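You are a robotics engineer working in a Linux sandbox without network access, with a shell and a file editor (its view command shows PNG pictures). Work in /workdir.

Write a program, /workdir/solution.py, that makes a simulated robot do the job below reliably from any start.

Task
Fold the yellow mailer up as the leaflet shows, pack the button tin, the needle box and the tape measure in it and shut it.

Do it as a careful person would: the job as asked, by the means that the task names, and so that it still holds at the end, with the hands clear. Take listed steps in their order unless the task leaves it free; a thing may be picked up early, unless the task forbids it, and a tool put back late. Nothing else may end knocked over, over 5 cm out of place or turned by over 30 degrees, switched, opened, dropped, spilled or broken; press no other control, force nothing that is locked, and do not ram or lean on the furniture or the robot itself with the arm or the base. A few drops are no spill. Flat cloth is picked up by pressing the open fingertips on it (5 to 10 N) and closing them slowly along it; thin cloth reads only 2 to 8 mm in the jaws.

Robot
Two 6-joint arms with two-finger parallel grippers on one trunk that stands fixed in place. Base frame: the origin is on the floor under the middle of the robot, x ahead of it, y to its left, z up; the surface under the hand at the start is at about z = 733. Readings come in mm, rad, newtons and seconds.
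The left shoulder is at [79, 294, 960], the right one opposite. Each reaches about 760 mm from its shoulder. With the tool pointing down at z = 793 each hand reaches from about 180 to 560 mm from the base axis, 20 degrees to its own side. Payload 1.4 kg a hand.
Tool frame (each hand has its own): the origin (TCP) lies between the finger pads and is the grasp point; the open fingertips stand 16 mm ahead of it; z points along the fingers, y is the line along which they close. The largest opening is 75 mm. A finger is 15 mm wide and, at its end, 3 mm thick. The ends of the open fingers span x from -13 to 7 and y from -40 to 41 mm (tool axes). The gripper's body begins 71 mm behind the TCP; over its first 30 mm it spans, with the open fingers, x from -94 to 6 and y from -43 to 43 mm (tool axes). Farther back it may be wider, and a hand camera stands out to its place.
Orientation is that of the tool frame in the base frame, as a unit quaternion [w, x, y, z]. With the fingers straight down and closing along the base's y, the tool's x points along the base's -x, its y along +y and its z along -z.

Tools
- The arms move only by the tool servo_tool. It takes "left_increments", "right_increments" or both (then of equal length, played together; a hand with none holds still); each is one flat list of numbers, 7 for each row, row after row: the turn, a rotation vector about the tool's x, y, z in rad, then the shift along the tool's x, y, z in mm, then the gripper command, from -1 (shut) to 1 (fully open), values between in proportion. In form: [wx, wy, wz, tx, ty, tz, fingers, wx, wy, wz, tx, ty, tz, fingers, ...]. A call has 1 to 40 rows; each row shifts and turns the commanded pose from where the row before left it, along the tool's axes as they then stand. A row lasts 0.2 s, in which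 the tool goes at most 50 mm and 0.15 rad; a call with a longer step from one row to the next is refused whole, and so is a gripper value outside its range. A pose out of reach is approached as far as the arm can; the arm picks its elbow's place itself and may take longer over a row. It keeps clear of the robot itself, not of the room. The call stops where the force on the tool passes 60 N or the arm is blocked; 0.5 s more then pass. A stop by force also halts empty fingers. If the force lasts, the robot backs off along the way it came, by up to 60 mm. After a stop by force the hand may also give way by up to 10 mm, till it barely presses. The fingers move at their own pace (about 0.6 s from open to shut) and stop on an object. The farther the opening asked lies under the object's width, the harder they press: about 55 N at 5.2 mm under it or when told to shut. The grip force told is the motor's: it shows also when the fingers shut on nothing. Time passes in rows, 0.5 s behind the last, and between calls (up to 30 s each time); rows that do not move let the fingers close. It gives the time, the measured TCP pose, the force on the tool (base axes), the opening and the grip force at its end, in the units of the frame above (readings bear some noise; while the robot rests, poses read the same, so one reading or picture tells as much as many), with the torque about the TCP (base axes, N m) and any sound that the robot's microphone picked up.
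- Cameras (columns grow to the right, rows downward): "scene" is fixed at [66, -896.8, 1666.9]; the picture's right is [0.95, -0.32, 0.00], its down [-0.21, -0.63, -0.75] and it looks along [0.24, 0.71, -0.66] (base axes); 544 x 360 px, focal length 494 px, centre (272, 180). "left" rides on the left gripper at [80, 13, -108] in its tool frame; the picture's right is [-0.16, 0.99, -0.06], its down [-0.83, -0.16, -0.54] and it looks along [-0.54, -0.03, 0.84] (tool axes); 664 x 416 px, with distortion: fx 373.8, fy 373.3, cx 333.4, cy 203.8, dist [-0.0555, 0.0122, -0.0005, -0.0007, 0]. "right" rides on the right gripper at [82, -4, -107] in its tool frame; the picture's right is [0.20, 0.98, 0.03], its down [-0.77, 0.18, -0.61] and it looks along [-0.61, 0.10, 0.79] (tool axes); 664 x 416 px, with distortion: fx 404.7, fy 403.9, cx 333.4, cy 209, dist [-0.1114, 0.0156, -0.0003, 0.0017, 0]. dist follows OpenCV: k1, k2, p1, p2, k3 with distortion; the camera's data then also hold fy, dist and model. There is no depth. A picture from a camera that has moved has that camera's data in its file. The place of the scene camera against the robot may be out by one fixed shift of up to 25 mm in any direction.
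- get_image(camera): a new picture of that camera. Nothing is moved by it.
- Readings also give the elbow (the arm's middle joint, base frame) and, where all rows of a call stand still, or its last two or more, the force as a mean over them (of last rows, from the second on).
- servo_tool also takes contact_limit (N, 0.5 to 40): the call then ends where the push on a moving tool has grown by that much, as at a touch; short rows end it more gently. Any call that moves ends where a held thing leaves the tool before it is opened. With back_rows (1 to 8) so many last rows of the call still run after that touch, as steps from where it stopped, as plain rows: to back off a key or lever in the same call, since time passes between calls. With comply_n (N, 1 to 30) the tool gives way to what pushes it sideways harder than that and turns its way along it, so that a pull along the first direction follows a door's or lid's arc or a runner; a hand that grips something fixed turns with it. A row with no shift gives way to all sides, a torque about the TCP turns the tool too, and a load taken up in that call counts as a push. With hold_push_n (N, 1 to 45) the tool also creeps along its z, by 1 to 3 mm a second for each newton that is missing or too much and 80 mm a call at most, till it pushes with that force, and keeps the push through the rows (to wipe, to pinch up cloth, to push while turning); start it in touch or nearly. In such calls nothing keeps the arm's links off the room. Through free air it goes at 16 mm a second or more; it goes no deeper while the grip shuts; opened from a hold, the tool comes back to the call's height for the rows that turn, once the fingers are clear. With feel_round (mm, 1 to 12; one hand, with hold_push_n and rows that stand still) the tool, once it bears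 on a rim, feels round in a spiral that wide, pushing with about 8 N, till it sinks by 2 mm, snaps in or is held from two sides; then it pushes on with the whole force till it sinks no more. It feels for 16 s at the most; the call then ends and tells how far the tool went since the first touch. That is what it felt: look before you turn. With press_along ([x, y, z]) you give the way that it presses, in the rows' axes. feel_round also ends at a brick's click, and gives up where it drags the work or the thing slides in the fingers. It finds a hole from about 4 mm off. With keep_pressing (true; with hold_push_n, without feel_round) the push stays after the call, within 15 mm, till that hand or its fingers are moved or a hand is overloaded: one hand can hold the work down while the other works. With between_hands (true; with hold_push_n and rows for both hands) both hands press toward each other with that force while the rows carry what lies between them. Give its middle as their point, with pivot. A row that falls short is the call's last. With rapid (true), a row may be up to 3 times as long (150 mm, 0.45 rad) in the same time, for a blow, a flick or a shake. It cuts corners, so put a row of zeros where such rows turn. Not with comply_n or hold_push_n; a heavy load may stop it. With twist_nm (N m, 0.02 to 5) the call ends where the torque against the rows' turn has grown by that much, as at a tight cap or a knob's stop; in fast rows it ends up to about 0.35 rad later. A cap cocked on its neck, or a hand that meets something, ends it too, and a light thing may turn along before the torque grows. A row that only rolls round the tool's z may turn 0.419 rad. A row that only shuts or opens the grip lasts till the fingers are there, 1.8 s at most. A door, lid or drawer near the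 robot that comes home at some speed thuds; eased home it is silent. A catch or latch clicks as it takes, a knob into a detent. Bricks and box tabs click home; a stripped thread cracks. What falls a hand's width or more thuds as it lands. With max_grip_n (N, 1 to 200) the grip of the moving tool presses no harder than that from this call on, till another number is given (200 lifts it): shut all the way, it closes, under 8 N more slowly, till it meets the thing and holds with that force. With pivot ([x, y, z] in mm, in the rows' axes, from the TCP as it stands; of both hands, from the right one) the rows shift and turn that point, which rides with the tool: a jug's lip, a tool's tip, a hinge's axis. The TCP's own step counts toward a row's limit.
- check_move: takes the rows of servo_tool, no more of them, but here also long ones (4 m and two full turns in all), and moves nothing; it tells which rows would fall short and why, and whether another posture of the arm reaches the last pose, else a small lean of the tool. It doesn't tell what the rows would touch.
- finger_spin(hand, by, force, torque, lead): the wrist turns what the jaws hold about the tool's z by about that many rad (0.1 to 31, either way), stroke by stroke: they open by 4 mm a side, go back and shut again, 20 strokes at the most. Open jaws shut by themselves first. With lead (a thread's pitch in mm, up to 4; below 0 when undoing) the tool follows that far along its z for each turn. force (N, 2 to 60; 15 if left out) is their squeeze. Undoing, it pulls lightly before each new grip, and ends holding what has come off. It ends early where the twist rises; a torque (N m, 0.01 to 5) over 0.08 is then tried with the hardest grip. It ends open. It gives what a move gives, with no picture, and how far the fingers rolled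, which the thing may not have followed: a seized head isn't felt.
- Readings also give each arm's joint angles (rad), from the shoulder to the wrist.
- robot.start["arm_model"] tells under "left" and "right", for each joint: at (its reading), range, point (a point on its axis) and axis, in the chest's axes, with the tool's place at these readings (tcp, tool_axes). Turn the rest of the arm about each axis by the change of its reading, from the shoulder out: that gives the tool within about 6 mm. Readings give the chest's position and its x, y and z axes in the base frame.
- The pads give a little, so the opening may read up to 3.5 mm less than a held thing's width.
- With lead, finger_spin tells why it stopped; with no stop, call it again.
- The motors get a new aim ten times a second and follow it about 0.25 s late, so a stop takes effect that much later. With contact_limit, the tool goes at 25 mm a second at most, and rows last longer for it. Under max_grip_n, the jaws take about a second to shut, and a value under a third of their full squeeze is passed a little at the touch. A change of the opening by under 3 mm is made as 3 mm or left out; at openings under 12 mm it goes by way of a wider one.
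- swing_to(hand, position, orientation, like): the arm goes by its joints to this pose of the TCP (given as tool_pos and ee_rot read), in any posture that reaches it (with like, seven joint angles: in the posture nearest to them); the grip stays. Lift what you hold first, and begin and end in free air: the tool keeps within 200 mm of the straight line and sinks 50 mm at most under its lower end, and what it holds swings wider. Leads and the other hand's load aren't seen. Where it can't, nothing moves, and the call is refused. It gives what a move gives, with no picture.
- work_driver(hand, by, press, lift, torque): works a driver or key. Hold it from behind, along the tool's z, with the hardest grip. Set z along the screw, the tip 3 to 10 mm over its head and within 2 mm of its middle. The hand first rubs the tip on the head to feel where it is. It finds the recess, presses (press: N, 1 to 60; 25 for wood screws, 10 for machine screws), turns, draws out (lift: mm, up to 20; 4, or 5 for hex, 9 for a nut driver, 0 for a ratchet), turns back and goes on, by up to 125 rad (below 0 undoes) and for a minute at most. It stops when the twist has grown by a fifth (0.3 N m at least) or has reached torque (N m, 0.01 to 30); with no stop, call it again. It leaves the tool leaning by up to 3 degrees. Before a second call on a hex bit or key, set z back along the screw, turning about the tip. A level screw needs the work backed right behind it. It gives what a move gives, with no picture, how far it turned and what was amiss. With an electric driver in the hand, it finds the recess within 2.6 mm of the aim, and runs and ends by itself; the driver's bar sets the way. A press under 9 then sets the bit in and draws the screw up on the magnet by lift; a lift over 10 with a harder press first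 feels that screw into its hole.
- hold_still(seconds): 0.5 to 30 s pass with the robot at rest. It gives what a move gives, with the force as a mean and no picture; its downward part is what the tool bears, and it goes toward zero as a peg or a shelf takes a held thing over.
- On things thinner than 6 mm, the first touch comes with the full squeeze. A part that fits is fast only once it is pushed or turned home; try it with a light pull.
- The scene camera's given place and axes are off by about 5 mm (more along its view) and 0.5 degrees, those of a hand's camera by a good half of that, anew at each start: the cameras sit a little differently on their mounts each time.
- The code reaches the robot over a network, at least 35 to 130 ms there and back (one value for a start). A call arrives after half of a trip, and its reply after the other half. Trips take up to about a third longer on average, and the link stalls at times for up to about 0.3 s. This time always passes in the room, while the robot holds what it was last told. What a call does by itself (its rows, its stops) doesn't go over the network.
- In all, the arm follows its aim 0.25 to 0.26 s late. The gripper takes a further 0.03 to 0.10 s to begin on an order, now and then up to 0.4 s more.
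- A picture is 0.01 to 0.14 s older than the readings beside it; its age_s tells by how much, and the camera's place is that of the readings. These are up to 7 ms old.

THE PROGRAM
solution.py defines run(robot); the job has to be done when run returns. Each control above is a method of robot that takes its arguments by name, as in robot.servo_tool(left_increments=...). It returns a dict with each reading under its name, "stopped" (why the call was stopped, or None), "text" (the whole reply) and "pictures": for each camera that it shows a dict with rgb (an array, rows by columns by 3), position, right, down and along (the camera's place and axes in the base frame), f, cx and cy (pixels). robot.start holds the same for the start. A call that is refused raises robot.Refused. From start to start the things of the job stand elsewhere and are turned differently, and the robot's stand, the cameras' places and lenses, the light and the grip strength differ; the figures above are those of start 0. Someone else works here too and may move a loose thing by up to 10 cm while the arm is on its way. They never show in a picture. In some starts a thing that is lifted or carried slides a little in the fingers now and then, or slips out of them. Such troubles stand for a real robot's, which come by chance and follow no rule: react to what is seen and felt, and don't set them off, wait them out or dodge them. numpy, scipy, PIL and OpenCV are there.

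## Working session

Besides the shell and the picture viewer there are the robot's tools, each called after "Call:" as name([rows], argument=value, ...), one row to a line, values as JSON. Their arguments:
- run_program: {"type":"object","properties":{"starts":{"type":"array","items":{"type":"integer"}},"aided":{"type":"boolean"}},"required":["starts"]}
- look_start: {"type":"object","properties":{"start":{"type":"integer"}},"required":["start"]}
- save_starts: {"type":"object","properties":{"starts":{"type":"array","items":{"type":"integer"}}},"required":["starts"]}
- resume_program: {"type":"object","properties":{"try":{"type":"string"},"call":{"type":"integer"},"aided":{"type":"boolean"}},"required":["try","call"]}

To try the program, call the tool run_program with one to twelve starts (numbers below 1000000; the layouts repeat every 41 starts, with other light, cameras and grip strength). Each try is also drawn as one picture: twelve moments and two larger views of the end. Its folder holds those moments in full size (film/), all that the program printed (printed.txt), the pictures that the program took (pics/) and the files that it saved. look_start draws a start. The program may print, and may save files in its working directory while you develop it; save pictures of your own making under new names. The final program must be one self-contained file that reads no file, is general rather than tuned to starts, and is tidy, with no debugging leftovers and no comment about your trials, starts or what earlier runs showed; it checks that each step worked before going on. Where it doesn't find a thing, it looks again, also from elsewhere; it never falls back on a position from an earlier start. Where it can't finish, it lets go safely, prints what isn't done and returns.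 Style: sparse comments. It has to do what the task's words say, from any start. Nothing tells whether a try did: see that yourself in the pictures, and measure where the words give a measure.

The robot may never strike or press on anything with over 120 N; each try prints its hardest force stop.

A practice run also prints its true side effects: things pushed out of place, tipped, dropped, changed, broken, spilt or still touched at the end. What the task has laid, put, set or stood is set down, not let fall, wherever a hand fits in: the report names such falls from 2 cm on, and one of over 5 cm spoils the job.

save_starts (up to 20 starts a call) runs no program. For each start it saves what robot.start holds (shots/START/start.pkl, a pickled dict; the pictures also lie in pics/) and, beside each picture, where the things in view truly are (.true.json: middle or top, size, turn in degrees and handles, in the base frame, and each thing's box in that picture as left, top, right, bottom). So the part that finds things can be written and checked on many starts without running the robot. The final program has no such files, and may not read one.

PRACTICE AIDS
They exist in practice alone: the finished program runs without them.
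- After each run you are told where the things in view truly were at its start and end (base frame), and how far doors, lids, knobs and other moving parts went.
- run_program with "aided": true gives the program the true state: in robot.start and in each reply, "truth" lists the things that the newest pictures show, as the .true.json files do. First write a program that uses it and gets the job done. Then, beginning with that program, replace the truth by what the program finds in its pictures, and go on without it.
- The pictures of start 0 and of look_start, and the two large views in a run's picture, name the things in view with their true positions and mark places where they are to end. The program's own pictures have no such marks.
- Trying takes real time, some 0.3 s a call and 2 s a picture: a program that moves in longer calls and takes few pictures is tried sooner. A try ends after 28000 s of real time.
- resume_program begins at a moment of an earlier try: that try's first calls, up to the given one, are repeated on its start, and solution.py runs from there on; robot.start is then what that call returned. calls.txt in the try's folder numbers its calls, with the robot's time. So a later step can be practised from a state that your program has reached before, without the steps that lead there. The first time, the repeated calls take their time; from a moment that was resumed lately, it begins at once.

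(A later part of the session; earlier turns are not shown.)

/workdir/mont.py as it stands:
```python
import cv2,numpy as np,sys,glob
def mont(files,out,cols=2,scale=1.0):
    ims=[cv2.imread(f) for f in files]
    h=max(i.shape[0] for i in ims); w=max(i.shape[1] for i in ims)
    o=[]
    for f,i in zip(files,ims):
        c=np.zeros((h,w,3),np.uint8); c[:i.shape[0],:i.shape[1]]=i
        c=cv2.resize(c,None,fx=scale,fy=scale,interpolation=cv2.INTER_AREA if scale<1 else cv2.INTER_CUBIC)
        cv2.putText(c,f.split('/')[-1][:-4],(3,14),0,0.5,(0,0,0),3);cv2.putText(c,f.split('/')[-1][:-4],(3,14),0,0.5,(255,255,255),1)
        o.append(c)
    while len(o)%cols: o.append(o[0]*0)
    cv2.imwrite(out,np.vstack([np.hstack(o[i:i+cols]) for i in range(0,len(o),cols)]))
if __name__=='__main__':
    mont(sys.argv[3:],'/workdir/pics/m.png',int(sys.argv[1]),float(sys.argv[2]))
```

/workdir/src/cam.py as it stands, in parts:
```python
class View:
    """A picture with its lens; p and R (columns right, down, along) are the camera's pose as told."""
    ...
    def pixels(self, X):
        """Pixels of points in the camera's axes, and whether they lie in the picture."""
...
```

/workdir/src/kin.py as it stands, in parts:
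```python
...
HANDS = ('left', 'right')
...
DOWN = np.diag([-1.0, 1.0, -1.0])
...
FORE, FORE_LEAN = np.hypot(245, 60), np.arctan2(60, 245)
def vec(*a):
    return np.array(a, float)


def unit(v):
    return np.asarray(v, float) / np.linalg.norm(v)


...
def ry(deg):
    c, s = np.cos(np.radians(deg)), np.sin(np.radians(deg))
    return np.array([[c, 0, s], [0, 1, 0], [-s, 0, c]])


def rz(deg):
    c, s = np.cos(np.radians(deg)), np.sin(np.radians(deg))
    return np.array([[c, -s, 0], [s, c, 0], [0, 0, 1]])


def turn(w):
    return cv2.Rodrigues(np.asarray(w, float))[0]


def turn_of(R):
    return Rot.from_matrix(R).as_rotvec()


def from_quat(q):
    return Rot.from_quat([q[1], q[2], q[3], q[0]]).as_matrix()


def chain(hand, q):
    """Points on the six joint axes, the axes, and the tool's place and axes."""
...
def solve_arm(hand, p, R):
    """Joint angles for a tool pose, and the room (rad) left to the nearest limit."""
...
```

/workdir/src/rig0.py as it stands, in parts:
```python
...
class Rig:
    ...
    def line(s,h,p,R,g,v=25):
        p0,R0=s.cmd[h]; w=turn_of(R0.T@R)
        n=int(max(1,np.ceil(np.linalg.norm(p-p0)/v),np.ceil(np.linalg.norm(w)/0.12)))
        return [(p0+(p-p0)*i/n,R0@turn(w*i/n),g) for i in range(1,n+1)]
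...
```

Call:
resume_program(try="006_start13", call=118)

```text
start 13: the program ran to its end; ended at 220 s after 19 calls; force stops 0; side effects: none; picture: runs/008_start13/film.png
truly, at the start (base frame, mm): yellow mailer middle [421.0, -17.0, 739.0], turned -89.0 degrees; button tin middle [678.0, -290.0, 748.0], turned -78.0 degrees; yellow mailer inside top [425.0, -17.0, 740.0], turned -89.0 degrees; needle box middle [534.0, 245.0, 747.0], turned -121.0 degrees; tape measure middle [425.0, 371.0, 747.0], turned 58.0 degrees; yellow mailer right front ear middle [339.0, -140.0, 739.0], turned to -0.0 degrees (shut 90.0, open 0.0); yellow mailer left inner wall middle [417.0, 170.0, 739.0], turned to 0.0 degrees (shut 90.0, open 0.0); yellow mailer left wall top middle [417.0, 139.0, 739.0], turned to 0.0 degrees (shut 90.0, open 0.0); yellow mailer left front ear middle [333.0, 101.0, 739.0], turned to -0.0 degrees (shut 90.0, open 0.0); yellow mailer front wall middle [335.0, -20.0, 739.0], turned to 0.0 degrees (shut 90.0, open 0.0); yellow mailer left outer wall middle [418.0, 109.0, 739.0], turned to -0.0 degrees (shut 90.0, open 0.0); yellow mailer right outer wall middle [425.0, -143.0, 739.0], turned to -0.0 degrees (shut 90.0, open 0.0); yellow mailer right wall top middle [425.0, -174.0, 739.0], turned to 0.0 degrees (shut 90.0, open 0.0); yellow mailer right inner wall middle [426.0, -204.0, 739.0], turned to 0.0 degrees (shut 90.0, open 0.0); yellow mailer left back ear middle [503.0, 106.0, 739.0], turned to 0.0 degrees (shut 90.0, open 0.0); yellow mailer right back ear middle [510.0, -136.0, 739.0], turned to 0.0 degrees (shut 90.0, open 0.0)
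truly, at the end (base frame, mm): yellow mailer middle [421.0, -17.0, 739.0], turned -89.0 degrees; button tin middle [678.0, -290.0, 748.0], turned -78.0 degrees; yellow mailer inside top [425.0, -17.0, 740.0], turned -89.0 degrees; needle box middle [534.0, 245.0, 747.0], turned -121.0 degrees; tape measure middle [425.0, 371.0, 747.0], turned 58.0 degrees; yellow mailer back wall middle [508.0, -15.0, 739.0], turned to -0.0 degrees (shut 90.0, open 0.0); yellow mailer left outer wall middle [418.0, 109.0, 739.0], turned to -0.0 degrees (shut 90.0, open 0.0); yellow mailer front wall middle [335.0, -20.0, 739.0], turned to 0.0 degrees (shut 90.0, open 0.0); yellow mailer left back ear middle [503.0, 106.0, 739.0], turned to 0.0 degrees (shut 90.0, open 0.0); yellow mailer left wall top middle [417.0, 139.0, 739.0], turned to 0.0 degrees (shut 90.0, open 0.0); yellow mailer left front ear middle [333.0, 101.0, 739.0], turned to -0.0 degrees (shut 90.0, open 0.0); yellow mailer right outer wall middle [425.0, -143.0, 739.0], turned to -0.0 degrees (shut 90.0, open 0.0); yellow mailer right wall top middle [425.0, -174.0, 739.0], turned to 0.0 degrees (shut 90.0, open 0.0); yellow mailer right front ear middle [339.0, -140.0, 739.0], turned to -0.0 degrees (shut 90.0, open 0.0); yellow mailer right inner wall middle [426.0, -204.0, 739.0], turned to 0.0 degrees (shut 90.0, open 0.0); yellow mailer left inner wall middle [417.0, 170.0, 739.0], turned to 0.0 degrees (shut 90.0, open 0.0)
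truly, parts that move: yellow mailer right front ear turns from 90 (shut) to 0 (open) degrees: -0 at the start, -0 to -0 on the way, -0 at the end; yellow mailer left inner wall turns from 90 (shut) to 0 (open) degrees: 0 at the start, 0 to 0 on the way, 0 at the end; yellow mailer left wall top turns from 90 (shut) to 0 (open) degrees: 0 at the start, 0 to 0 on the way, 0 at the end; yellow mailer left front ear turns from 90 (shut) to 0 (open) degrees: -0 at the start, -0 to -0 on the way, -0 at the end; yellow mailer front wall turns from 90 (shut) to 0 (open) degrees: 0 at the start, 0 to 0 on the way, 0 at the end; yellow mailer left outer wall turns from 90 (shut) to 0 (open) degrees: -0 at the start, -0 to -0 on the way, -0 at the end; yellow mailer right outer wall turns from 90 (shut) to 0 (open) degrees: -0 at the start, -0 to -0 on the way, -0 at the end; yellow mailer right wall top turns from 90 (shut) to 0 (open) degrees: 0 at the start, 0 to 0 on the way, 0 at the end
```

```bash
cd /workdir; d=$(ls -d runs/* | tail -1); cat > t8.py <<E
import pickle,sys
exec(open('src/kin.py').read()+open('src/cam.py').read())
L=pickle.load(open('$d/log.pkl','rb'))
out=[]
for i,ax in ((0,0),(1,0),(7,1),(8,1),(4,1),(3,1)):
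    e=L[i];v=View(e['pic']);p=np.array(e['read']['left_tool_pos']);R=from_quat(e['read']['left_ee_rot'])
    X,Z=np.meshgrid(np.arange(-110,110,.4),np.arange(-150,40,.4))
    P=p+X[...,None]*R[:,ax]+Z[...,None]*R[:,2]
    uv,ok=v.pixels((P-v.p)@v.R)
    im=(255*(cv2.remap(v.rgb[:,:,::-1],uv.astype('f4'),None,2)/255.)**.5).astype('u1')
    for k in range(-100,101,20): cv2.line(im,(int((k+110)*2.5),0),(int((k+110)*2.5),8),(0,0,255))
    for k in range(-140,41,20): cv2.line(im,(0,int((k+150)*2.5)),(8,int((k+150)*2.5)),(0,0,255))
    cv2.circle(im,(275,375),2,(0,0,255))
    out.append(im)
cv2.imwrite('pics/m.png',np.vstack([np.hstack(out[i*3:i*3+3]) for i in range(2)]))
E
python3 t8.py
```

```text
(no output)
```

View /workdir/pics/m.png

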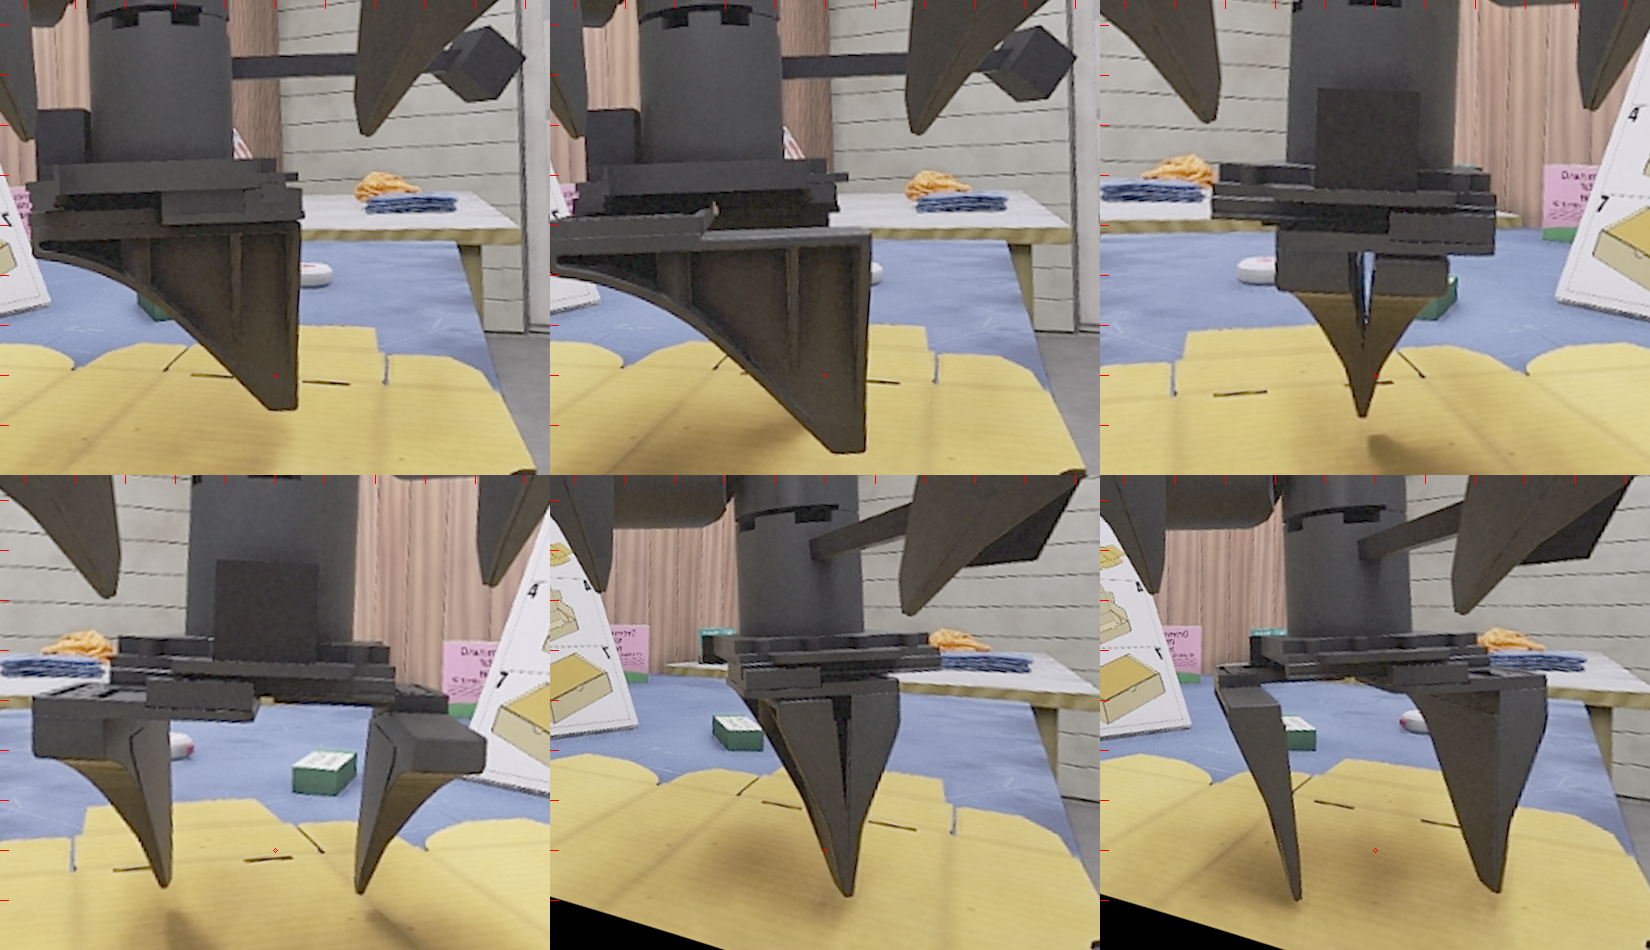

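```bash
cd /workdir
cat > t9.py <<'E'
import pickle,sys
exec(open('src/kin.py').read()+open('src/cam.py').read())
np.set_printoptions(precision=2,suppress=True,linewidth=200)
for run in ('37','38','13'):
  L=pickle.load(open(f'runs/006_start{run}/log.pkl','rb'))
  for h in HANDS:
    E=[e for e in L if e['cam']==h];rows=[]
    for a,e in zip(E,E[1:]):
        p0,R0=a['cmd'][h];p,R=e['cmd'][h]
        qc=solve_arm(h,p,R)[0];qb=solve_arm(h,p+(p0-p)*.1,R@turn(.1*turn_of(R.T@R0)))[0]
        q=solve_arm(h,np.array(e['read'][h+'_tool_pos']),from_quat(e['read'][h+'_ee_rot']))[0]
        rows.append(np.r_[np.degrees(qc-qb),np.degrees(q-qc)])
    rows=np.array(rows);o=[]
    for j in range(6):
        A=np.c_[np.ones(len(rows)),np.tanh(rows[:,j]*5)];c=np.linalg.lstsq(A,rows[:,6+j])[0]
        o.append([*c,(A@c-rows[:,6+j]).std()])
    print(run,h,*np.array(o).T)
E
python3 t9.py
```

```text
37 left [ 0.12  0.16 -0.02 -0.1   0.2   0.29] [-0.12 -0.4  -0.17 -0.29 -0.3  -0.29] [0.13 0.28 0.49 0.37 0.25 0.24]
37 right [-0.87  0.17 -0.49  0.22 -0.86 -0.09] [-0.   -0.27 -0.15 -0.33 -0.   -0.29] [1.43 0.44 0.76 0.44 1.3  0.5 ]
38 left [ 0.1  -0.19  0.46 -0.34 -0.1   0.1 ] [-0.08 -0.45 -0.33 -0.42 -0.23 -0.24] [0.09 0.27 0.53 0.37 0.16 0.15]
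38 right [-0.04 -0.    0.13  0.12  0.02  0.06] [-0.12 -0.38 -0.23 -0.23 -0.28 -0.3 ] [0.11 0.22 0.4  0.39 0.12 0.23]
13 left [ 0.1  -0.14  0.21 -0.23 -0.03  0.2 ] [-0.09 -0.46 -0.14 -0.27 -0.21 -0.26] [0.1  0.24 0.42 0.34 0.18 0.23]
13 right [-0.04 -0.09  0.18  0.12 -0.1   0.02] [-0.11 -0.47 -0.37 -0.25 -0.26 -0.17] [0.09 0.21 0.36 0.34 0.12 0.19]
```

```bash
cd /workdir; cat > t10.py <<'E'
import pickle,sys
exec(open('src/kin.py').read()+open('src/cam.py').read())
np.set_printoptions(precision=2,suppress=True,linewidth=200)
out=[]
for s in range(14):
    d=pickle.load(open(f'shots/{s}/start.pkl','rb'))
    for h in HANDS:
        v=View(d['pictures'][h]);p=np.array(d[h+'_tool_pos']);R=from_quat(d[h+'_ee_rot'])
        for sg in (-1,1):
            Y,Z=np.meshgrid(np.arange(-12,12,.2),np.arange(26,-10,-.2))
            P=np.stack([Y*0+6,Y+sg*39,Z],-1)@R.T+p
            uv,ok=v.pixels((P-v.p)@v.R)
            im=cv2.remap(v.rgb[:,:,::-1],uv.astype('f4'),None,2).copy();cv2.circle(im,(60,50),2,(0,0,255));out.append(im)
cv2.imwrite('pics/m.png',np.vstack([np.hstack(out[i*12:i*12+12]) for i in range(4)]))
E
python3 t10.py
```

```text
(no output)
```

View /workdir/pics/m.png

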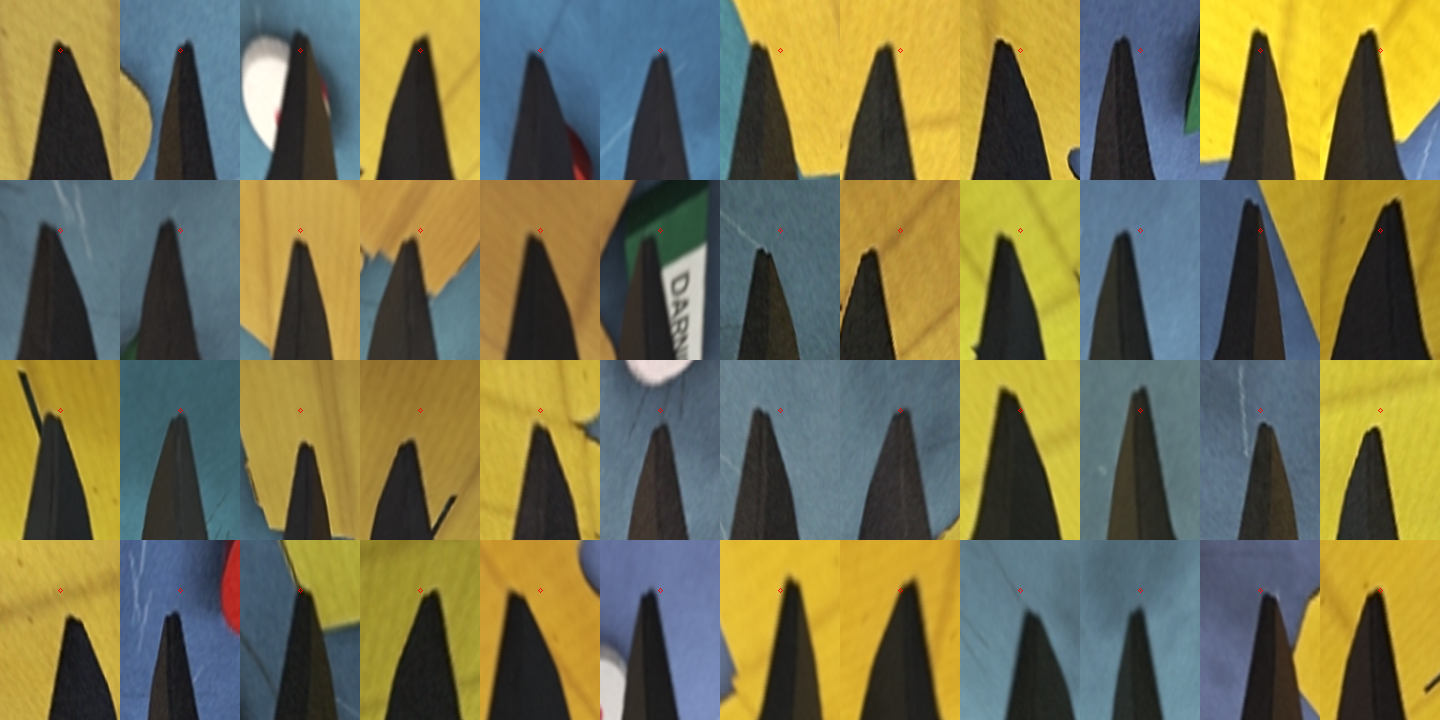

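```bash
cd /workdir; cat > t10.py <<'E'
import pickle,sys
exec(open('src/kin.py').read()+open('src/cam.py').read())
np.set_printoptions(precision=2,suppress=True,linewidth=200)
def tips(v,p,R):
    o=[]
    for sg in (-1,1):
        Y,Z=np.meshgrid(np.arange(-14,14,.1),np.arange(30,0,-.1))
        P=np.stack([Y*0+6,Y+sg*39,Z],-1)@R.T+p
        im=cv2.remap(v.rgb.max(-1).astype('f4'),v.pixels((P-v.p)@v.R)[0].astype('f4'),None,1)
        dark=(im<(np.percentile(im[-60:],5)+np.median(im))/2).astype('u1')
        n,lab,st,_=cv2.connectedComponentsWithStats(dark)
        m=lab==1+st[1:,4].argmax()
        r=np.argmax(m.sum(1)>=15)
        o+=[Y[r:r+20][m[r:r+20]].mean()+sg*39,Z[r,0]]
    return o
out=[]
for s in range(41):
    d=pickle.load(open(f'shots/{s}/start.pkl','rb'))
    for h in HANDS:
        v=View(d['pictures'][h]);p=np.array(d[h+'_tool_pos']);R=from_quat(d[h+'_ee_rot'])
        out.append(tips(v,p,R))
f=lambda o:np.c_[(o[:,0]+o[:,2])/2,(o[:,2]-o[:,0])/2,(o[:,1]+o[:,3])/2,(o[:,3]-o[:,1])/2]
print(np.percentile(f(np.array(out)),[3,16,50,84,97],axis=0),f(np.array(out)).mean(0))
for run in ('37','38','13'):
  L=pickle.load(open(f'runs/006_start{run}/log.pkl','rb'))
  for h in HANDS:
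    o=f(np.array([tips(View(e['pic']),np.array(e['read'][h+'_tool_pos']),from_quat(e['read'][h+'_ee_rot'])) for e in L if e['cam']==h and e['read'][h+'_opening']>74]));print(run,h,np.median(o,0),o.std(0))
E
python3 t10.py
```

```text
[[-4.86 36.57 10.42 -2.97]
 [-3.34 37.77 12.6  -0.35]
 [-0.72 38.95 16.17  0.03]
 [ 0.93 40.93 20.05  0.35]
 [ 2.71 42.86 22.92  9.38]] [-0.98 39.21 16.3   0.46]
37 left [-0.76 39.35 17.9   0.1 ] [2.29 2.34 0.57 0.47]
37 right [ 1.97 37.2  12.7  -0.05] [3.05 2.64 4.06 5.17]
38 left [-1.55 38.39 12.52 -0.33] [2.14 2.3  2.69 2.5 ]
38 right [-0.38 37.11 12.67 -0.18] [0.33 0.31 0.32 0.15]
13 left [ 0.92 37.74 12.1   0.3 ] [1.61 1.57 0.48 0.39]
13 right [ 0.14 38.71 10.82 -0.13] [0.19 0.09 0.18 0.1 ]
```

```bash
cd /workdir; cat > src/arm.py <<'E'


# Expected size of an arm's reading errors: joint zeros, gains and sags (deg), link lengths,
# base shift and lean, tool shift, camera shift and lean.
ERRORS = np.r_[[2.5] * 6, [0.6] * 6, [0.5] * 6, [1.5] * 3, [3] * 3, [0.8] * 3, [1] * 3, [3] * 3, [0.4] * 3]
DRAG = np.radians([0.11, 0.45, 0.42, 0.28, 0.26, 0.26])


class Arm:
    """Relates what an arm's motors read to where its tool truly is."""

    def __init__(self, hand):
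        self.hand = hand
        self.errors = np.zeros(len(ERRORS))

    def terms(self, q):
        P, A, _, R = chain(self.hand, q)
        spots = np.array([(P[1] + P[2]) / 2, (P[2] + P[3]) / 2, (P[3] + P[4]) / 2,
                          P[4] + 30 * R[:, 2], P[4] + 80 * R[:, 2]])
        weight = vec(13.7, 9.8, 4.4, 3.9, 6.9) / 1000
        lever = np.array([weight[max(j - 1, 0):] @ (spots[max(j - 1, 0):] - P[j]) for j in range(6)])
        load = (lever[:, 0] * A[:, 1] - lever[:, 1] * A[:, 0]) / vec(1, 8, 6, 1, 1, 1)
        return np.array([np.ones(6), q - vec(0.6, 0.7, 1.5, 0.7, 1.57, 0), load - vec(0, 0.8, 0.8, 0, 0, 0)])

    def true(self, q, errors=None, terms=None):
        e = self.errors if errors is None else errors
        terms = self.terms(q) if terms is None else terms
        P, _, p, R = chain(self.hand, q + np.radians((e[:18].reshape(3, 6) * terms).sum(0)))
        p = p + (e[18:21] / vec(264, FORE, 74)) @ (P[2:5] - P[1:4]) + R @ e[27:30]
        B = turn(np.radians(e[24:27]))
        return B @ (p - vec(400, 0, 750)) + vec(400, 0, 750) + e[21:24], B @ R

    def joints(self, p, R):
        """The readings at which the tool truly has this pose, and the room to the limits."""
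        a, A = p, R
        for _ in range(3):
            b, B = self.true(solve_arm(self.hand, a, A)[0])
            a, A = a + p - b, R @ B.T @ A
        return solve_arm(self.hand, a, A)
E
cat > devcal.py <<'E'
import pickle,sys
exec(open('src/kin.py').read()+open('src/cam.py').read()+open('src/arm.py').read())
np.set_printoptions(precision=2,suppress=True,linewidth=200)
D=pickle.load(open('cal.pkl','rb'))
T={('37','left'):(-.76,39.35,17.9),('37','right'):(1.97,37.2,12.7),('38','left'):(-1.55,38.39,12.52),('38','right'):(-.38,37.11,12.67),('13','left'):(.92,37.74,12.1),('13','right'):(.14,38.71,10.82)}
O={}
for run in D:
  for h in HANDS:
    a=Arm(h);S=[]
    for e in [e for e in D[run] if e['cam']==h]:
        pt=np.array(e['read'][h+'_tool_pos']);Rt=from_quat(e['read'][h+'_ee_rot'])
        q=solve_arm(h,pt,Rt)[0];S.append((q,a.terms(q),Rt.T@(e['p0']-pt),Rt.T@e['R0'],e['p'],e['R']))
    t=T[run,h]
    def f(x):
        r=[];M=turn(np.radians(x[33:]))
        for q,tm,c,C,p,R in S:
            b,B=a.true(q,x,tm);pc=b+B@(c+x[30:33]);Rc=B@M@C
            r+=[(pc+Rc[:,2]*220-p-R[:,2]*220)/.7,np.degrees(turn_of(Rc@R.T))/.25]
        for s in (-1,1):
            r.append((unit(M@(vec(6,t[0]+s*t[1],t[2])-c))-unit(vec(6,s*39-.5,16)-c-x[30:33]))*150/.15)
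        return np.r_[np.concatenate(r),x/ERRORS]
    x=least_squares(f,ERRORS*0,loss='soft_l1',f_scale=2).x;O[run,h]=x
    print(run,h,f(x)[:6*len(S)].reshape(-1,6).std(0)*([.7]*3+[.25]*3),x[18:])
pickle.dump(O,open('devcal.pkl','wb'))
E
python3 devcal.py
```

```text
37 left [0.83 0.7  0.37 0.19 0.23 0.18] [-0.52  0.68 -0.66 11.58 -3.57  0.11  0.28 -0.84 -0.79 -1.08  0.46 -0.53 -0.07  0.56 -0.38  0.11 -0.29  0.04]
37 right [0.48 0.59 0.5  0.16 0.16 0.11] [-0.64 -0.55 -0.51  4.1   2.75 -0.31 -0.16 -0.51  0.2  -0.71  0.73 -0.67  3.46 -1.88 -2.57  0.27  0.08  0.14]
38 left [0.64 0.7  0.49 0.15 0.14 0.11] [-1.02  0.69 -0.3   9.82 -7.68  1.34  0.16 -0.97  0.   -1.18  0.3  -0.62  1.8   1.43  1.89  0.05 -0.24  0.02]
38 right [0.6  0.62 0.48 0.23 0.19 0.14] [-0.34 -1.    0.22 16.53  3.3  -3.51 -0.5  -0.98  0.88 -1.35  0.36 -1.2   3.92 -0.4  -2.9  -0.02 -0.03 -0.01]
13 left [0.62 0.62 0.4  0.25 0.2  0.12] [-0.01  0.15 -0.79  4.03 -2.06  0.79  0.16 -0.71 -0.41 -1.28  0.23 -0.86  2.07 -1.69 -0.28 -0.1   0.18 -0.05]
13 right [0.59 0.61 0.33 0.17 0.12 0.12] [-0.95 -0.77 -0.34 -4.02 -1.59 -0.   -0.06 -0.72 -0.46 -1.5   0.72 -0.1  -0.15 -1.19  3.86 -0.17  0.33 -0.09]
```

```bash
cd /workdir; sed -i 's/\[1.5\] \* 3, \[3\] \* 3, \[0.8\]/[1.5] * 3, [8] * 3, [0.8]/' src/arm.py; python3 devcal.py >/dev/null; cat > src/rig.py <<'E'


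TIP = vec(0, 0, 16)


class Trouble(Exception):
    pass


class Pose:
    """Where a hand's fingertips (midway between them) are, its tool axes and its opening."""

    def __init__(self, p, R, gap=0.0):
        self.p, self.R, self.gap = np.array(p, float), R, float(gap)

    def moved(self, d=(0, 0, 0), gap=None):
        return Pose(self.p + d, self.R, self.gap if gap is None else gap)

    def toward(self, other, t):
        return Pose(self.p + t * (other.p - self.p), self.R @ turn(t * turn_of(self.R.T @ other.R)),
                    self.gap + t * (other.gap - self.gap))


def stance(camera, toward=0.0, tilt=0.0):
    """Tool axes: upright with the camera at this bearing, then tilted to point toward a bearing."""
    return rz(toward) @ ry(-tilt) @ rz(camera + 180 - toward) @ DOWN


class Rig:
    """Moves both hands through true poses."""

    def __init__(self, robot):
        self.robot, self.last = robot, robot.start
        self.arm = {h: Arm(h) for h in HANDS}
        self.sent, self.aim, self.q, self.lead = {}, {}, {}, {}
        for h in HANDS:
            self.adopt(h)

    def read(self, h):
        return np.array(self.last[h + '_tool_pos']), from_quat(self.last[h + '_ee_rot'])

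    def angles(self, h):
        return solve_arm(h, *self.read(h))[0]

    def at(self, h):
        p, R = self.arm[h].true(self.angles(h))
        return Pose(p + R @ TIP, R, self.last[h + '_opening'])

    def force(self, h):
        return np.array(self.last[h + '_force'])

    def adopt(self, h):
        gap = self.aim[h].gap if h in self.aim else None
        self.sent[h], self.aim[h] = self.read(h), self.at(h).moved(gap=gap)
        self.q[h], self.lead[h] = self.angles(h), np.zeros(6)

    def joints(self, h, pose):
        return self.arm[h].joints(pose.p - pose.R @ TIP, pose.R)

    def row(self, h, pose):
        q, room = self.joints(h, pose)
        if room < 0.005:
            raise Trouble('the %s hand cannot reach %s' % (h, pose.p.round()))
        # The command leads each joint by its friction.
        lead = self.lead[h]
        self.lead[h] = np.clip(lead + 3 * (q - self.q[h]), np.minimum(lead, -DRAG), np.maximum(lead, DRAG))
        self.lead[h] += (np.clip(self.lead[h], -DRAG, DRAG) - self.lead[h]) * np.minimum(1, 10 * abs(q - self.q[h]))
        p, R = chain(h, q + self.lead[h])[2:]
        p0, R0 = self.sent[h]
        self.sent[h], self.aim[h], self.q[h] = (p, R), pose, q
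        return [*turn_of(R0.T @ R), *(R0.T @ (p - p0)), np.clip(pose.gap / 37.5 - 1, -1, 1)]

    def play(self, paths, **options):
        for k in range(0, len(next(iter(paths.values()))), 40):
            rows = {h + '_increments': [float(x) for pose in path[k:k + 40] for x in self.row(h, pose)]
                    for h, path in paths.items()}
            self.last = self.robot.servo_tool(**rows, **options)
            notes = [l for l in self.last['text'].split('\n')
                     if not l.startswith(('left_', 'right_', 'left joints', 'right joints', 'chest', 't:', 'truth'))]
            if notes:
                print(notes)
            if self.last['stopped'] or 'short' in self.last['text']:
                for h in paths:
                    self.adopt(h)
                raise Trouble(str(notes))

    def go(self, ways, speed=120.0, rest=0, **options):
        """Takes each named hand through its poses, in step with the other."""
        ways = {h: [w] if isinstance(w, Pose) else list(w) for h, w in ways.items()}
        paths = {h: [self.aim[h]] for h in ways}
        for i in range(max(map(len, ways.values()))):
            legs = {h: (paths[h][-1], w[min(i, len(w) - 1)]) for h, w in ways.items()}
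            n = max(max(np.linalg.norm(b.p - a.p) / (0.2 * speed), np.linalg.norm(turn_of(a.R.T @ b.R)) / 0.125,
                        abs(b.gap - a.gap) / 25, 1) for a, b in legs.values())
            n = int(np.ceil(n - 1e-6))
            for h, (a, b) in legs.items():
                paths[h] += [a.toward(b, (k + 1) / n) for k in range(n)]
        self.play({h: p[1:] + p[-1:] * rest for h, p in paths.items()}, **options)

    def settle(self, *hands, within=0.8):
        """Trims the commands of hands in free air till they stand where they should."""
        for _ in range(4):
            off = [h for h in hands if np.linalg.norm(self.at(h).p - self.aim[h].p) > within]
            if not off:
                return
            for h in off:
                self.lead[h] = np.clip(self.lead[h] + self.q[h] - self.angles(h), -3 * DRAG, 3 * DRAG)
            self.play({h: [self.aim[h]] for h in off})
E
cat > src/dev.py <<'E'
np.set_printoptions(precision=1,suppress=True,linewidth=200)
import pickle,os
SHORT={'left':'L','right':'R','front':'f','back':'b','ear':'E','wall':'','outer':'out','inner':'in','top':'top','lid':'lid','wing':'W','tuck':'tuck','flap':''}
class Count:
    def __init__(s,robot,n=0): s.r=robot;s.n=n;s.start=robot.start;s.Refused=robot.Refused
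    def __getattr__(s,k):
        def f(**kw):
            s.n+=1
            return getattr(s.r,k)(**kw)
        return f
class Dev:
    def __init__(s,robot,start):
        s.robot=Count(robot);s.rig=g=Rig(s.robot);s.T={};s.log=[]
        cal=pickle.load(open('/workdir/devcal.pkl','rb'))
        for h in HANDS: g.arm[h].errors=cal[str(start),h];g.adopt(h)
        f='/workdir/ck/%s.pkl'%s.key()
        if robot.start['t']>0:
            d=pickle.load(open(f,'rb'));s.robot.n=d.pop('n');s.o,s.M=d.pop('frame');s.T=d.pop('T')
            d['aim']={h:Pose(*v) for h,v in d['aim'].items()};g.__dict__.update(d)
        else:
            s.o,y={37:(vec(350,-85,739),-92),38:(vec(373,-48,728),-87.5),13:(vec(421,-17,737),-88.6)}[start];s.M=rz(y)
    def key(s): return '_'.join('%d'%round(x) for x in s.rig.last['left_tool_pos']+s.rig.last['right_tool_pos'])
    def ck(s,name):
        g=s.rig;g.last=s.robot.hold_still(seconds=.5);os.makedirs('/workdir/ck',exist_ok=True)
        pickle.dump(dict(n=s.robot.n,frame=(s.o,s.M),T=s.T,sent=g.sent,q=g.q,lead=g.lead,aim={h:(a.p,a.R,a.gap) for h,a in g.aim.items()}),open('/workdir/ck/%s.pkl'%s.key(),'wb'))
        print('CK',name,s.robot.n)
    def P(s,p,R,gap=0,finger=0): return Pose(s.o+s.M@(vec(*p)-R[:,1]*finger*(gap/2+1.5)),s.M@R,gap)
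    def loc(s,h,finger=0):
        a=s.rig.at(h);return s.M.T@(a.p+a.R[:,1]*finger*(a.gap/2+1.5)-s.o)
    def see(s,tag,*cams,frame=False):
        new={}
        for c in cams or ('scene',):
            r=s.robot.get_image(camera=c)
            new.update({t['name']:t for t in r['truth']})
            s.log.append(dict(tag=tag,cam=c,pic=r['pictures'][c],truth=r['truth'],read={k:v for k,v in s.rig.last.items() if k not in('pictures','truth')}))
        s.T.update(new)
        m=s.T['yellow mailer']
        o=' '.join('%s=%.0f'%(''.join(SHORT[w] for w in k.split()[2:]),t['now']) for k,t in sorted(new.items()) if abs(t.get('now',0))>.6)
        print(tag,'|',o,'| box',s.M.T@(m['centre']-s.o),m['yaw'],m['tilt'],'|',*[f"{h[0]} {s.loc(h)} F{s.M.T@s.rig.force(h)}" for h in HANDS])
        if frame: s.o[:2]=m['centre'][:2];s.M=rz(m['yaw'])
    def save(s): pickle.dump(s.log,open('log.pkl','wb'))
E
cat > src/e4.py <<'E'
def run(robot):
    d=Dev(robot,38);g=d.rig;P=d.P
    RL=stance(-90,0,20)
    R=stance(-90,180,55)
    print(R)
    f=1 if R[2,1]<0 else -1
    g.go({'left':P((-20,0,60),RL),'right':P((228,0,60),R,40,f)});print(d.loc('left'),d.loc('right',f))
    g.go({'left':P((-20,0,10),RL),'right':P((228,0,10),R,40,f)});print(d.loc('left'),d.loc('right',f))
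    g.settle(*HANDS);print(d.loc('left'),d.loc('right',f),d.robot.n)
    g.go({'left':P((-20,0,-8),RL),'right':P((228,0,-2),R,40,f)},30);print(d.loc('left'),d.loc('right',f))
    d.ck('down')
    for x in (218,212,206,200,194):
        g.go({'right':P((x,0,-2),R,40,f)},20);print(x,d.loc('right',f));d.see('x','right')
    g.go({'right':P((185,0,15),R,40,f)},20);d.see('up','right','scene')
    d.ck('end')
E
cat > b.sh <<'E'
cat src/kin.py src/cam.py src/arm.py src/rig.py src/dev.py src/$1.py > solution.py
E
cat > v.sh <<'E'
# v.sh cols scale n [pattern]: last n pictures of the newest run
d=$(ls -dt runs/* | head -1); echo $d; python3 mont.py $1 $2 $(ls $d/pics/*$4.png | tail -$3)
E
sh b.sh e4
```

```text
(no output)
```

Call:
run_program(starts=[38], aided=true)

```text
start 38: the program ran to its end; ended at 20 s after 22 calls; force stops 0; side effects: mk box is still touched; picture: runs/009_start38/film.png
truly, at the start (base frame, mm): yellow mailer middle [373.0, -48.0, 729.0], turned -87.0 degrees; button tin middle [579.0, 210.0, 740.0], turned 8.0 degrees; yellow mailer inside top [377.0, -48.0, 731.0], turned -87.0 degrees; needle box middle [559.0, 324.0, 737.0], turned -50.0 degrees; tape measure middle [541.0, -204.0, 737.0], turned 99.0 degrees; yellow mailer right inner wall middle [381.0, -235.0, 729.0], turned to 0.0 degrees (shut 90.0, open 0.0); yellow mailer right wall top middle [380.0, -205.0, 729.0], turned to 0.0 degrees (shut 90.0, open 0.0); yellow mailer right front ear middle [293.0, -173.0, 729.0], turned to -0.0 degrees (shut 90.0, open 0.0); yellow mailer right outer wall middle [379.0, -174.0, 729.0], turned to -0.0 degrees (shut 90.0, open 0.0); yellow mailer right back ear middle [464.0, -165.0, 729.0], turned to 0.0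 degrees (shut 90.0, open 0.0); yellow mailer left inner wall middle [365.0, 139.0, 729.0], turned to 0.0 degrees (shut 90.0, open 0.0)
truly, at the end (base frame, mm): yellow mailer middle [373.0, -34.0, 729.0], turned -89.0 degrees; button tin middle [579.0, 210.0, 740.0], turned 8.0 degrees; yellow mailer inside top [377.0, -34.0, 731.0], turned -89.0 degrees; needle box middle [559.0, 324.0, 737.0], turned -50.0 degrees; tape measure middle [541.0, -204.0, 737.0], turned 99.0 degrees; yellow mailer right inner wall middle [376.0, -221.0, 729.0], turned to -0.0 degrees (shut 90.0, open 0.0); yellow mailer right wall top middle [376.0, -191.0, 729.0], turned to -0.0 degrees (shut 90.0, open 0.0); yellow mailer right outer wall middle [375.0, -160.0, 729.0], turned to 0.0 degrees (shut 90.0, open 0.0); yellow mailer back wall middle [460.0, -33.0, 729.0], turned to -0.0 degrees (shut 90.0, open 0.0); yellow mailer front wall middle [287.0, -36.0, 729.0], turned to 0.1 degrees (shut 90.0, open 0.0); yellow mailer left outer wall middle [371.0, 92.0, 729.0], turned to 0.0 degrees (shut 90.0, open 0.0); yellow mailer right back ear middle [460.0, -154.0, 729.0], turned to 0.0 degrees (shut 90.0, open 0.0); yellow mailer right front ear middle [290.0, -156.0, 729.0], turned to 0.0 degrees (shut 90.0, open 0.0); yellow mailer left back ear middle [456.0, 88.0, 729.0], turned to 0.0 degrees (shut 90.0, open 0.0); yellow mailer left front ear middle [286.0, 85.0, 729.0], turned to 0.0 degrees (shut 90.0, open 0.0); yellow mailer left wall top middle [370.0, 123.0, 729.0], turned to 0.0 degrees (shut 90.0, open 0.0)
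truly, parts that move: yellow mailer right inner wall turns from 90 (shut) to 0 (open) degrees: 0 at the start, 0 to 0 on the way, -0 at the end; yellow mailer right wall top turns from 90 (shut) to 0 (open) degrees: 0 at the start, 0 to 0 on the way, -0 at the end; yellow mailer right front ear turns from 90 (shut) to 0 (open) degrees: -0 at the start, -0 to -0 on the way, 0 at the end; yellow mailer right outer wall turns from 90 (shut) to 0 (open) degrees: -0 at the start, -0 to -0 on the way, 0 at the end; yellow mailer right back ear turns from 90 (shut) to 0 (open) degrees: 0 at the start, 0 to 0 on the way, 0 at the end; yellow mailer left inner wall turns from 90 (shut) to 0 (open) degrees: 0 at the start, 0 to 0 on the way, 0 at the end; yellow mailer back wall turns from 90 (shut) to 0 (open) degrees: -0 at the start, -0 to -0 on the way, -0 at the end; yellow mailer front wall turns from 90 (shut) to 0 (open) degrees: 0 at the start, 0 to 0.1 on the way, 0.1 at the end
[[-0.  -0.6 -0.8]
 [-1.   0.   0. ]
 [-0.   0.8 -0.6]]
[-19.6   1.3  59.1] [228.5   1.6  58.5]
[-21.8  -1.9   8.5] [227.9   2.3  10. ]
[-19.5   0.6   9.7] [228.3   0.5  10.2] 6
[-19.6  -0.9   1.9] [229.1   3.5   1. ]
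CK down 8
218 [223.7   2.8   1.6]
x |  | box [0. 0. 1.] -87.0 0 | l [-19.7  -0.7   2.2] F[-2.8 -0.9  5.8] r [211.3   2.8  19.3] F[6.8 4.3 3.7]
212 [218.3   3.3   1.6]
x |  | box [0. 0. 1.] -87.0 0 | l [-19.7  -0.7   2.2] F[-1.3  0.2  5.6] r [205.7   3.3  19.3] F[3.3 0.5 1. ]
206 [210.6   4.    1.9]
x |  | box [0. 0. 1.] -87.0 0 | l [-19.7  -0.7   2.2] F[-1.5 -0.2  5.9] r [198.1   3.9  19.5] F[2.4 0.6 1.3]
200 [209.1   4.5   1.7]
x |  | box [0. 0. 1.] -87.0 0 | l [-19.7  -0.7   2.2] F[-1.3  0.2  5.5] r [196.4   4.5  19.3] F[5.6 1.5 3.5]
194 [208.2   9.1   1.6]
x |  | box [0. 0. 1.] -88.0 0 | l [-19.6  -0.7   2.2] F[-2.  -0.1  7. ] r [195.3   8.8  18.9] F[6.7 0.4 2.8]
up |  | box [-14.    0.6   1. ] -89.0 0 | l [-18.5   0.4   2.5] F[-0.6 -0.8  4.1] r [172.7  -0.5  30.8] F[ 1.4  1.6 -1.8]
CK end 22
```

```bash
cd /workdir; sh v.sh 3 0.7 6
```

```text
runs/009_start38
```

View /workdir/pics/m.png

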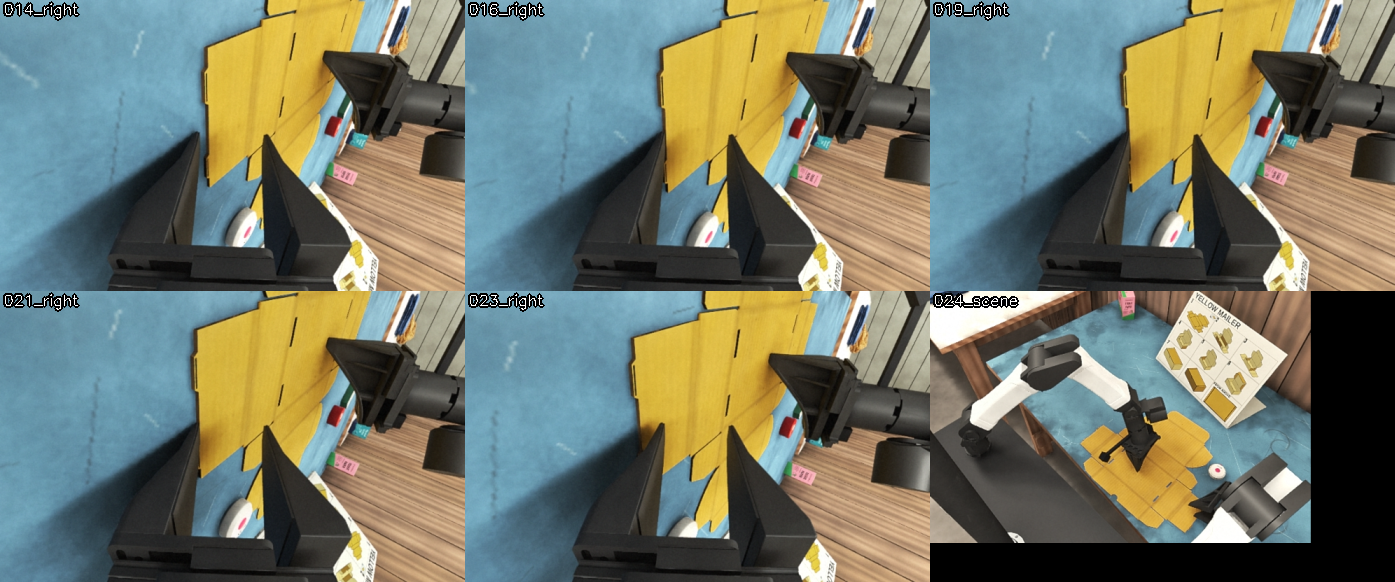

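```bash
cd /workdir; cat > src/e4.py <<'E'
def run(robot):
    d=Dev(robot,38);g=d.rig;P=d.P
    RL=stance(-90,0,20)
    R=stance(-90,180,25)
    f=1 if R[2,1]<0 else -1
    g.go({'left':P((-20,0,60),RL),'right':P((228,0,60),R,60,f)})
    g.go({'left':P((-20,0,10),RL),'right':P((222,0,10),R,60,f)})
    g.settle(*HANDS)
    g.go({'left':P((-20,0,-20),RL),'right':P((222,0,-2),R,60,f)},30);print(d.loc('left'),d.loc('right',f))
    d.ck('down')
    for x in (212,203):
        g.go({'right':P((x,0,-1),R,60,f)},20);print(x,d.loc('right',f));d.see('x','right')
    for a in (3,7,12,20,30,45,60,75,90):
        c,s=np.cos(np.radians(a)),np.sin(np.radians(a))
        g.go({'right':P((160+45*c,0,1+45*s),R,60,f)},20);print(a,d.loc('right',f));d.see('x','right')
    g.go({'right':P((190,0,80),R,60,f)},40);d.see('rel','right')
    d.robot.hold_still(seconds=10);d.see('10s','right')
    d.ck('end')
E
sh b.sh e4
```

```text
(no output)
```

Call:
run_program(starts=[38], aided=true)

```text
start 38: the program ran to its end; ended at 39 s after 35 calls; force stops 0; side effects: mk box is still touched; picture: runs/010_start38/film.png
truly, at the start (base frame, mm): yellow mailer middle [373.0, -48.0, 729.0], turned -87.0 degrees; button tin middle [579.0, 210.0, 740.0], turned 8.0 degrees; yellow mailer inside top [377.0, -48.0, 731.0], turned -87.0 degrees; needle box middle [559.0, 324.0, 737.0], turned -50.0 degrees; tape measure middle [541.0, -204.0, 737.0], turned 99.0 degrees; yellow mailer right inner wall middle [381.0, -235.0, 729.0], turned to 0.0 degrees (shut 90.0, open 0.0); yellow mailer right wall top middle [380.0, -205.0, 729.0], turned to 0.0 degrees (shut 90.0, open 0.0); yellow mailer right front ear middle [293.0, -173.0, 729.0], turned to -0.0 degrees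 (shut 90.0, open 0.0); yellow mailer right outer wall middle [379.0, -174.0, 729.0], turned to -0.0 degrees (shut 90.0, open 0.0); yellow mailer right back ear middle [464.0, -165.0, 729.0], turned to 0.0 degrees (shut 90.0, open 0.0); yellow mailer left inner wall middle [365.0, 139.0, 729.0], turned to 0.0 degrees (shut 90.0, open 0.0)
truly, at the end (base frame, mm): yellow mailer middle [373.0, -48.0, 729.0], turned -87.0 degrees; button tin middle [579.0, 210.0, 740.0], turned 8.0 degrees; yellow mailer inside top [377.0, -48.0, 731.0], turned -87.0 degrees; needle box middle [559.0, 324.0, 737.0], turned -50.0 degrees; tape measure middle [541.0, -204.0, 737.0], turned 99.0 degrees; yellow mailer back wall middle [460.0, -45.0, 729.0], turned to 0.0 degrees (shut 90.0, open 0.0); yellow mailer front wall middle [287.0, -52.0, 729.0], turned to 0.0 degrees (shut 90.0, open 0.0); yellow mailer left outer wall middle [368.0, 77.0, 729.0], turned to 0.0 degrees (shut 90.0, open 0.0); yellow mailer right inner wall middle [381.0, -235.0, 731.0], turned to 0.3 degrees (shut 90.0, open 0.0); yellow mailer right wall top middle [380.0, -205.0, 730.0], turned to 0.5 degrees (shut 90.0, open 0.0); yellow mailer right outer wall middle [379.0, -174.0, 730.0], turned to 0.8 degrees (shut 90.0, open 0.0); yellow mailer left back ear middle [453.0, 76.0, 729.0], turned to 0.0 degrees (shut 90.0, open 0.0); yellow mailer left front ear middle [283.0, 69.0, 729.0], turned to 0.0 degrees (shut 90.0, open 0.0); yellow mailer left wall top middle [366.0, 108.0, 729.0], turned to -0.0 degrees (shut 90.0, open 0.0); yellow mailer right front ear middle [293.0, -173.0, 729.0], turned to 0.0 degrees (shut 90.0, open 0.0); yellow mailer right back ear middle [464.0, -165.0, 729.0], turned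 to 0.0 degrees (shut 90.0, open 0.0)
truly, parts that move: yellow mailer right inner wall turns from 90 (shut) to 0 (open) degrees: 0 at the start, 0 to 0.3 on the way, 0.3 at the end; yellow mailer right wall top turns from 90 (shut) to 0 (open) degrees: 0 at the start, 0 to 0.5 on the way, 0.5 at the end; yellow mailer right front ear turns from 90 (shut) to 0 (open) degrees: -0 at the start, -0 to -0 on the way, 0 at the end; yellow mailer right outer wall turns from 90 (shut) to 0 (open) degrees: -0 at the start, -0 to 0.8 on the way, 0.8 at the end; yellow mailer right back ear turns from 90 (shut) to 0 (open) degrees: 0 at the start, 0 to 0 on the way, 0 at the end; yellow mailer left inner wall turns from 90 (shut) to 0 (open) degrees: 0 at the start, 0 to 0 on the way, 0 at the end; yellow mailer back wall turns from 90 (shut) to 0 (open) degrees: -0 at the start, -0 to -0 on the way, 0 at the end; yellow mailer front wall turns from 90 (shut) to 0 (open) degrees: 0 at the start, 0 to 0 on the way, 0 at the end
[-19.3  -0.5   1. ] [221.8  -1.1  -0.1]
CK down 8
212 [215.2   0.    0.6]
x |  | box [0. 0. 1.] -87.0 0 | l [-19.3  -0.6   1.1] F[-4.5 -0.9 11.1] r [186.5   0.2  13.8] F[1.7 0.3 1.2]
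203 [210.    0.6   0.4]
x |  | box [0. 0. 1.] -87.0 0 | l [-19.2  -0.6   1.1] F[-4.6 -1.6 10.5] r [181.1   0.8  13.3] F[ 2.2 -0.2  1.7]
3 [210.4  -0.6   2.8]
x | Rout=1 | box [0. 0. 1.] -87.0 0 | l [-19.2  -0.6   1.1] F[-4.9 -1.4 11.6] r [181.6  -0.4  15.6] F[ 2.2 -1.6 -2.2]
7 [209.6   1.4   7. ]
x | Rout=1 | box [0. 0. 1.] -87.0 0 | l [-19.2  -0.6   1.1] F[-3.9 -1.6 10.3] r [180.8   1.4  20. ] F[-0.3  1.5 -0.6]
12 [208.2   1.9  10.6]
x | Rout=1 | box [0. 0. 1.] -87.0 0 | l [-19.2  -0.6   1.1] F[-5.3 -2.9 10.1] r [179.5   1.9  23.7] F[-0.4  0.9 -2. ]
20 [204.8   1.6  16.5]
x | Rout=1 | box [0. 0. 1.] -87.0 0 | l [-19.2  -0.6   1.1] F[-4.9 -1.8 10. ] r [176.    1.5  29.6] F[-0.1  1.4 -1.5]
30 [201.9   1.9  24.1]
x | Rout=1 | box [0. 0. 1.] -87.0 0 | l [-19.2  -0.6   1.1] F[-4.4 -1.8 10.2] r [173.1   1.8  37.2] F[ 0.4  1.3 -1.1]
45 [192.9   1.4  33.1]
x | Rout=1 | box [0. 0. 1.] -87.0 0 | l [-19.2  -0.6   1.1] F[-3.8 -2.5 10.6] r [164.2   1.3  46.5] F[ 0.3 -0.7 -1.5]
60 [183.2   1.1  40.2]
x | Rout=1 | box [0. 0. 1.] -87.0 0 | l [-19.2  -0.6   1.1] F[-4.6 -1.9  9.8] r [154.6   1.   53.5] F[ 1.   2.1 -2.1]
75 [171.3   0.7  45.6]
x | Rout=1 | box [0. 0. 1.] -87.0 0 | l [-19.2  -0.6   1.1] F[-3.9 -1.7 10.2] r [142.7   0.7  59. ] F[ 1.3 -1.  -2.4]
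90 [160.4   3.4  47.6]
x | Rout=1 | box [0. 0. 1.] -87.0 0 | l [-19.2  -0.6   1.1] F[-4.4 -1.5 10.1] r [131.8   3.3  61. ] F[-0.3 -3.8  0.3]
rel | Rout=1 | box [0. 0. 1.] -87.0 0 | l [-19.2  -0.6   1.1] F[-5.2 -3.4 10.6] r [162.    1.   94.7] F[-0.2 -0.2 -1.4]
10s | Rout=1 | box [0. 0. 1.] -87.0 0 | l [-19.2  -0.6   1.1] F[-5.2 -3.4 10.6] r [162.    1.   94.7] F[-0.2 -0.2 -1.4]
CK end 35
```

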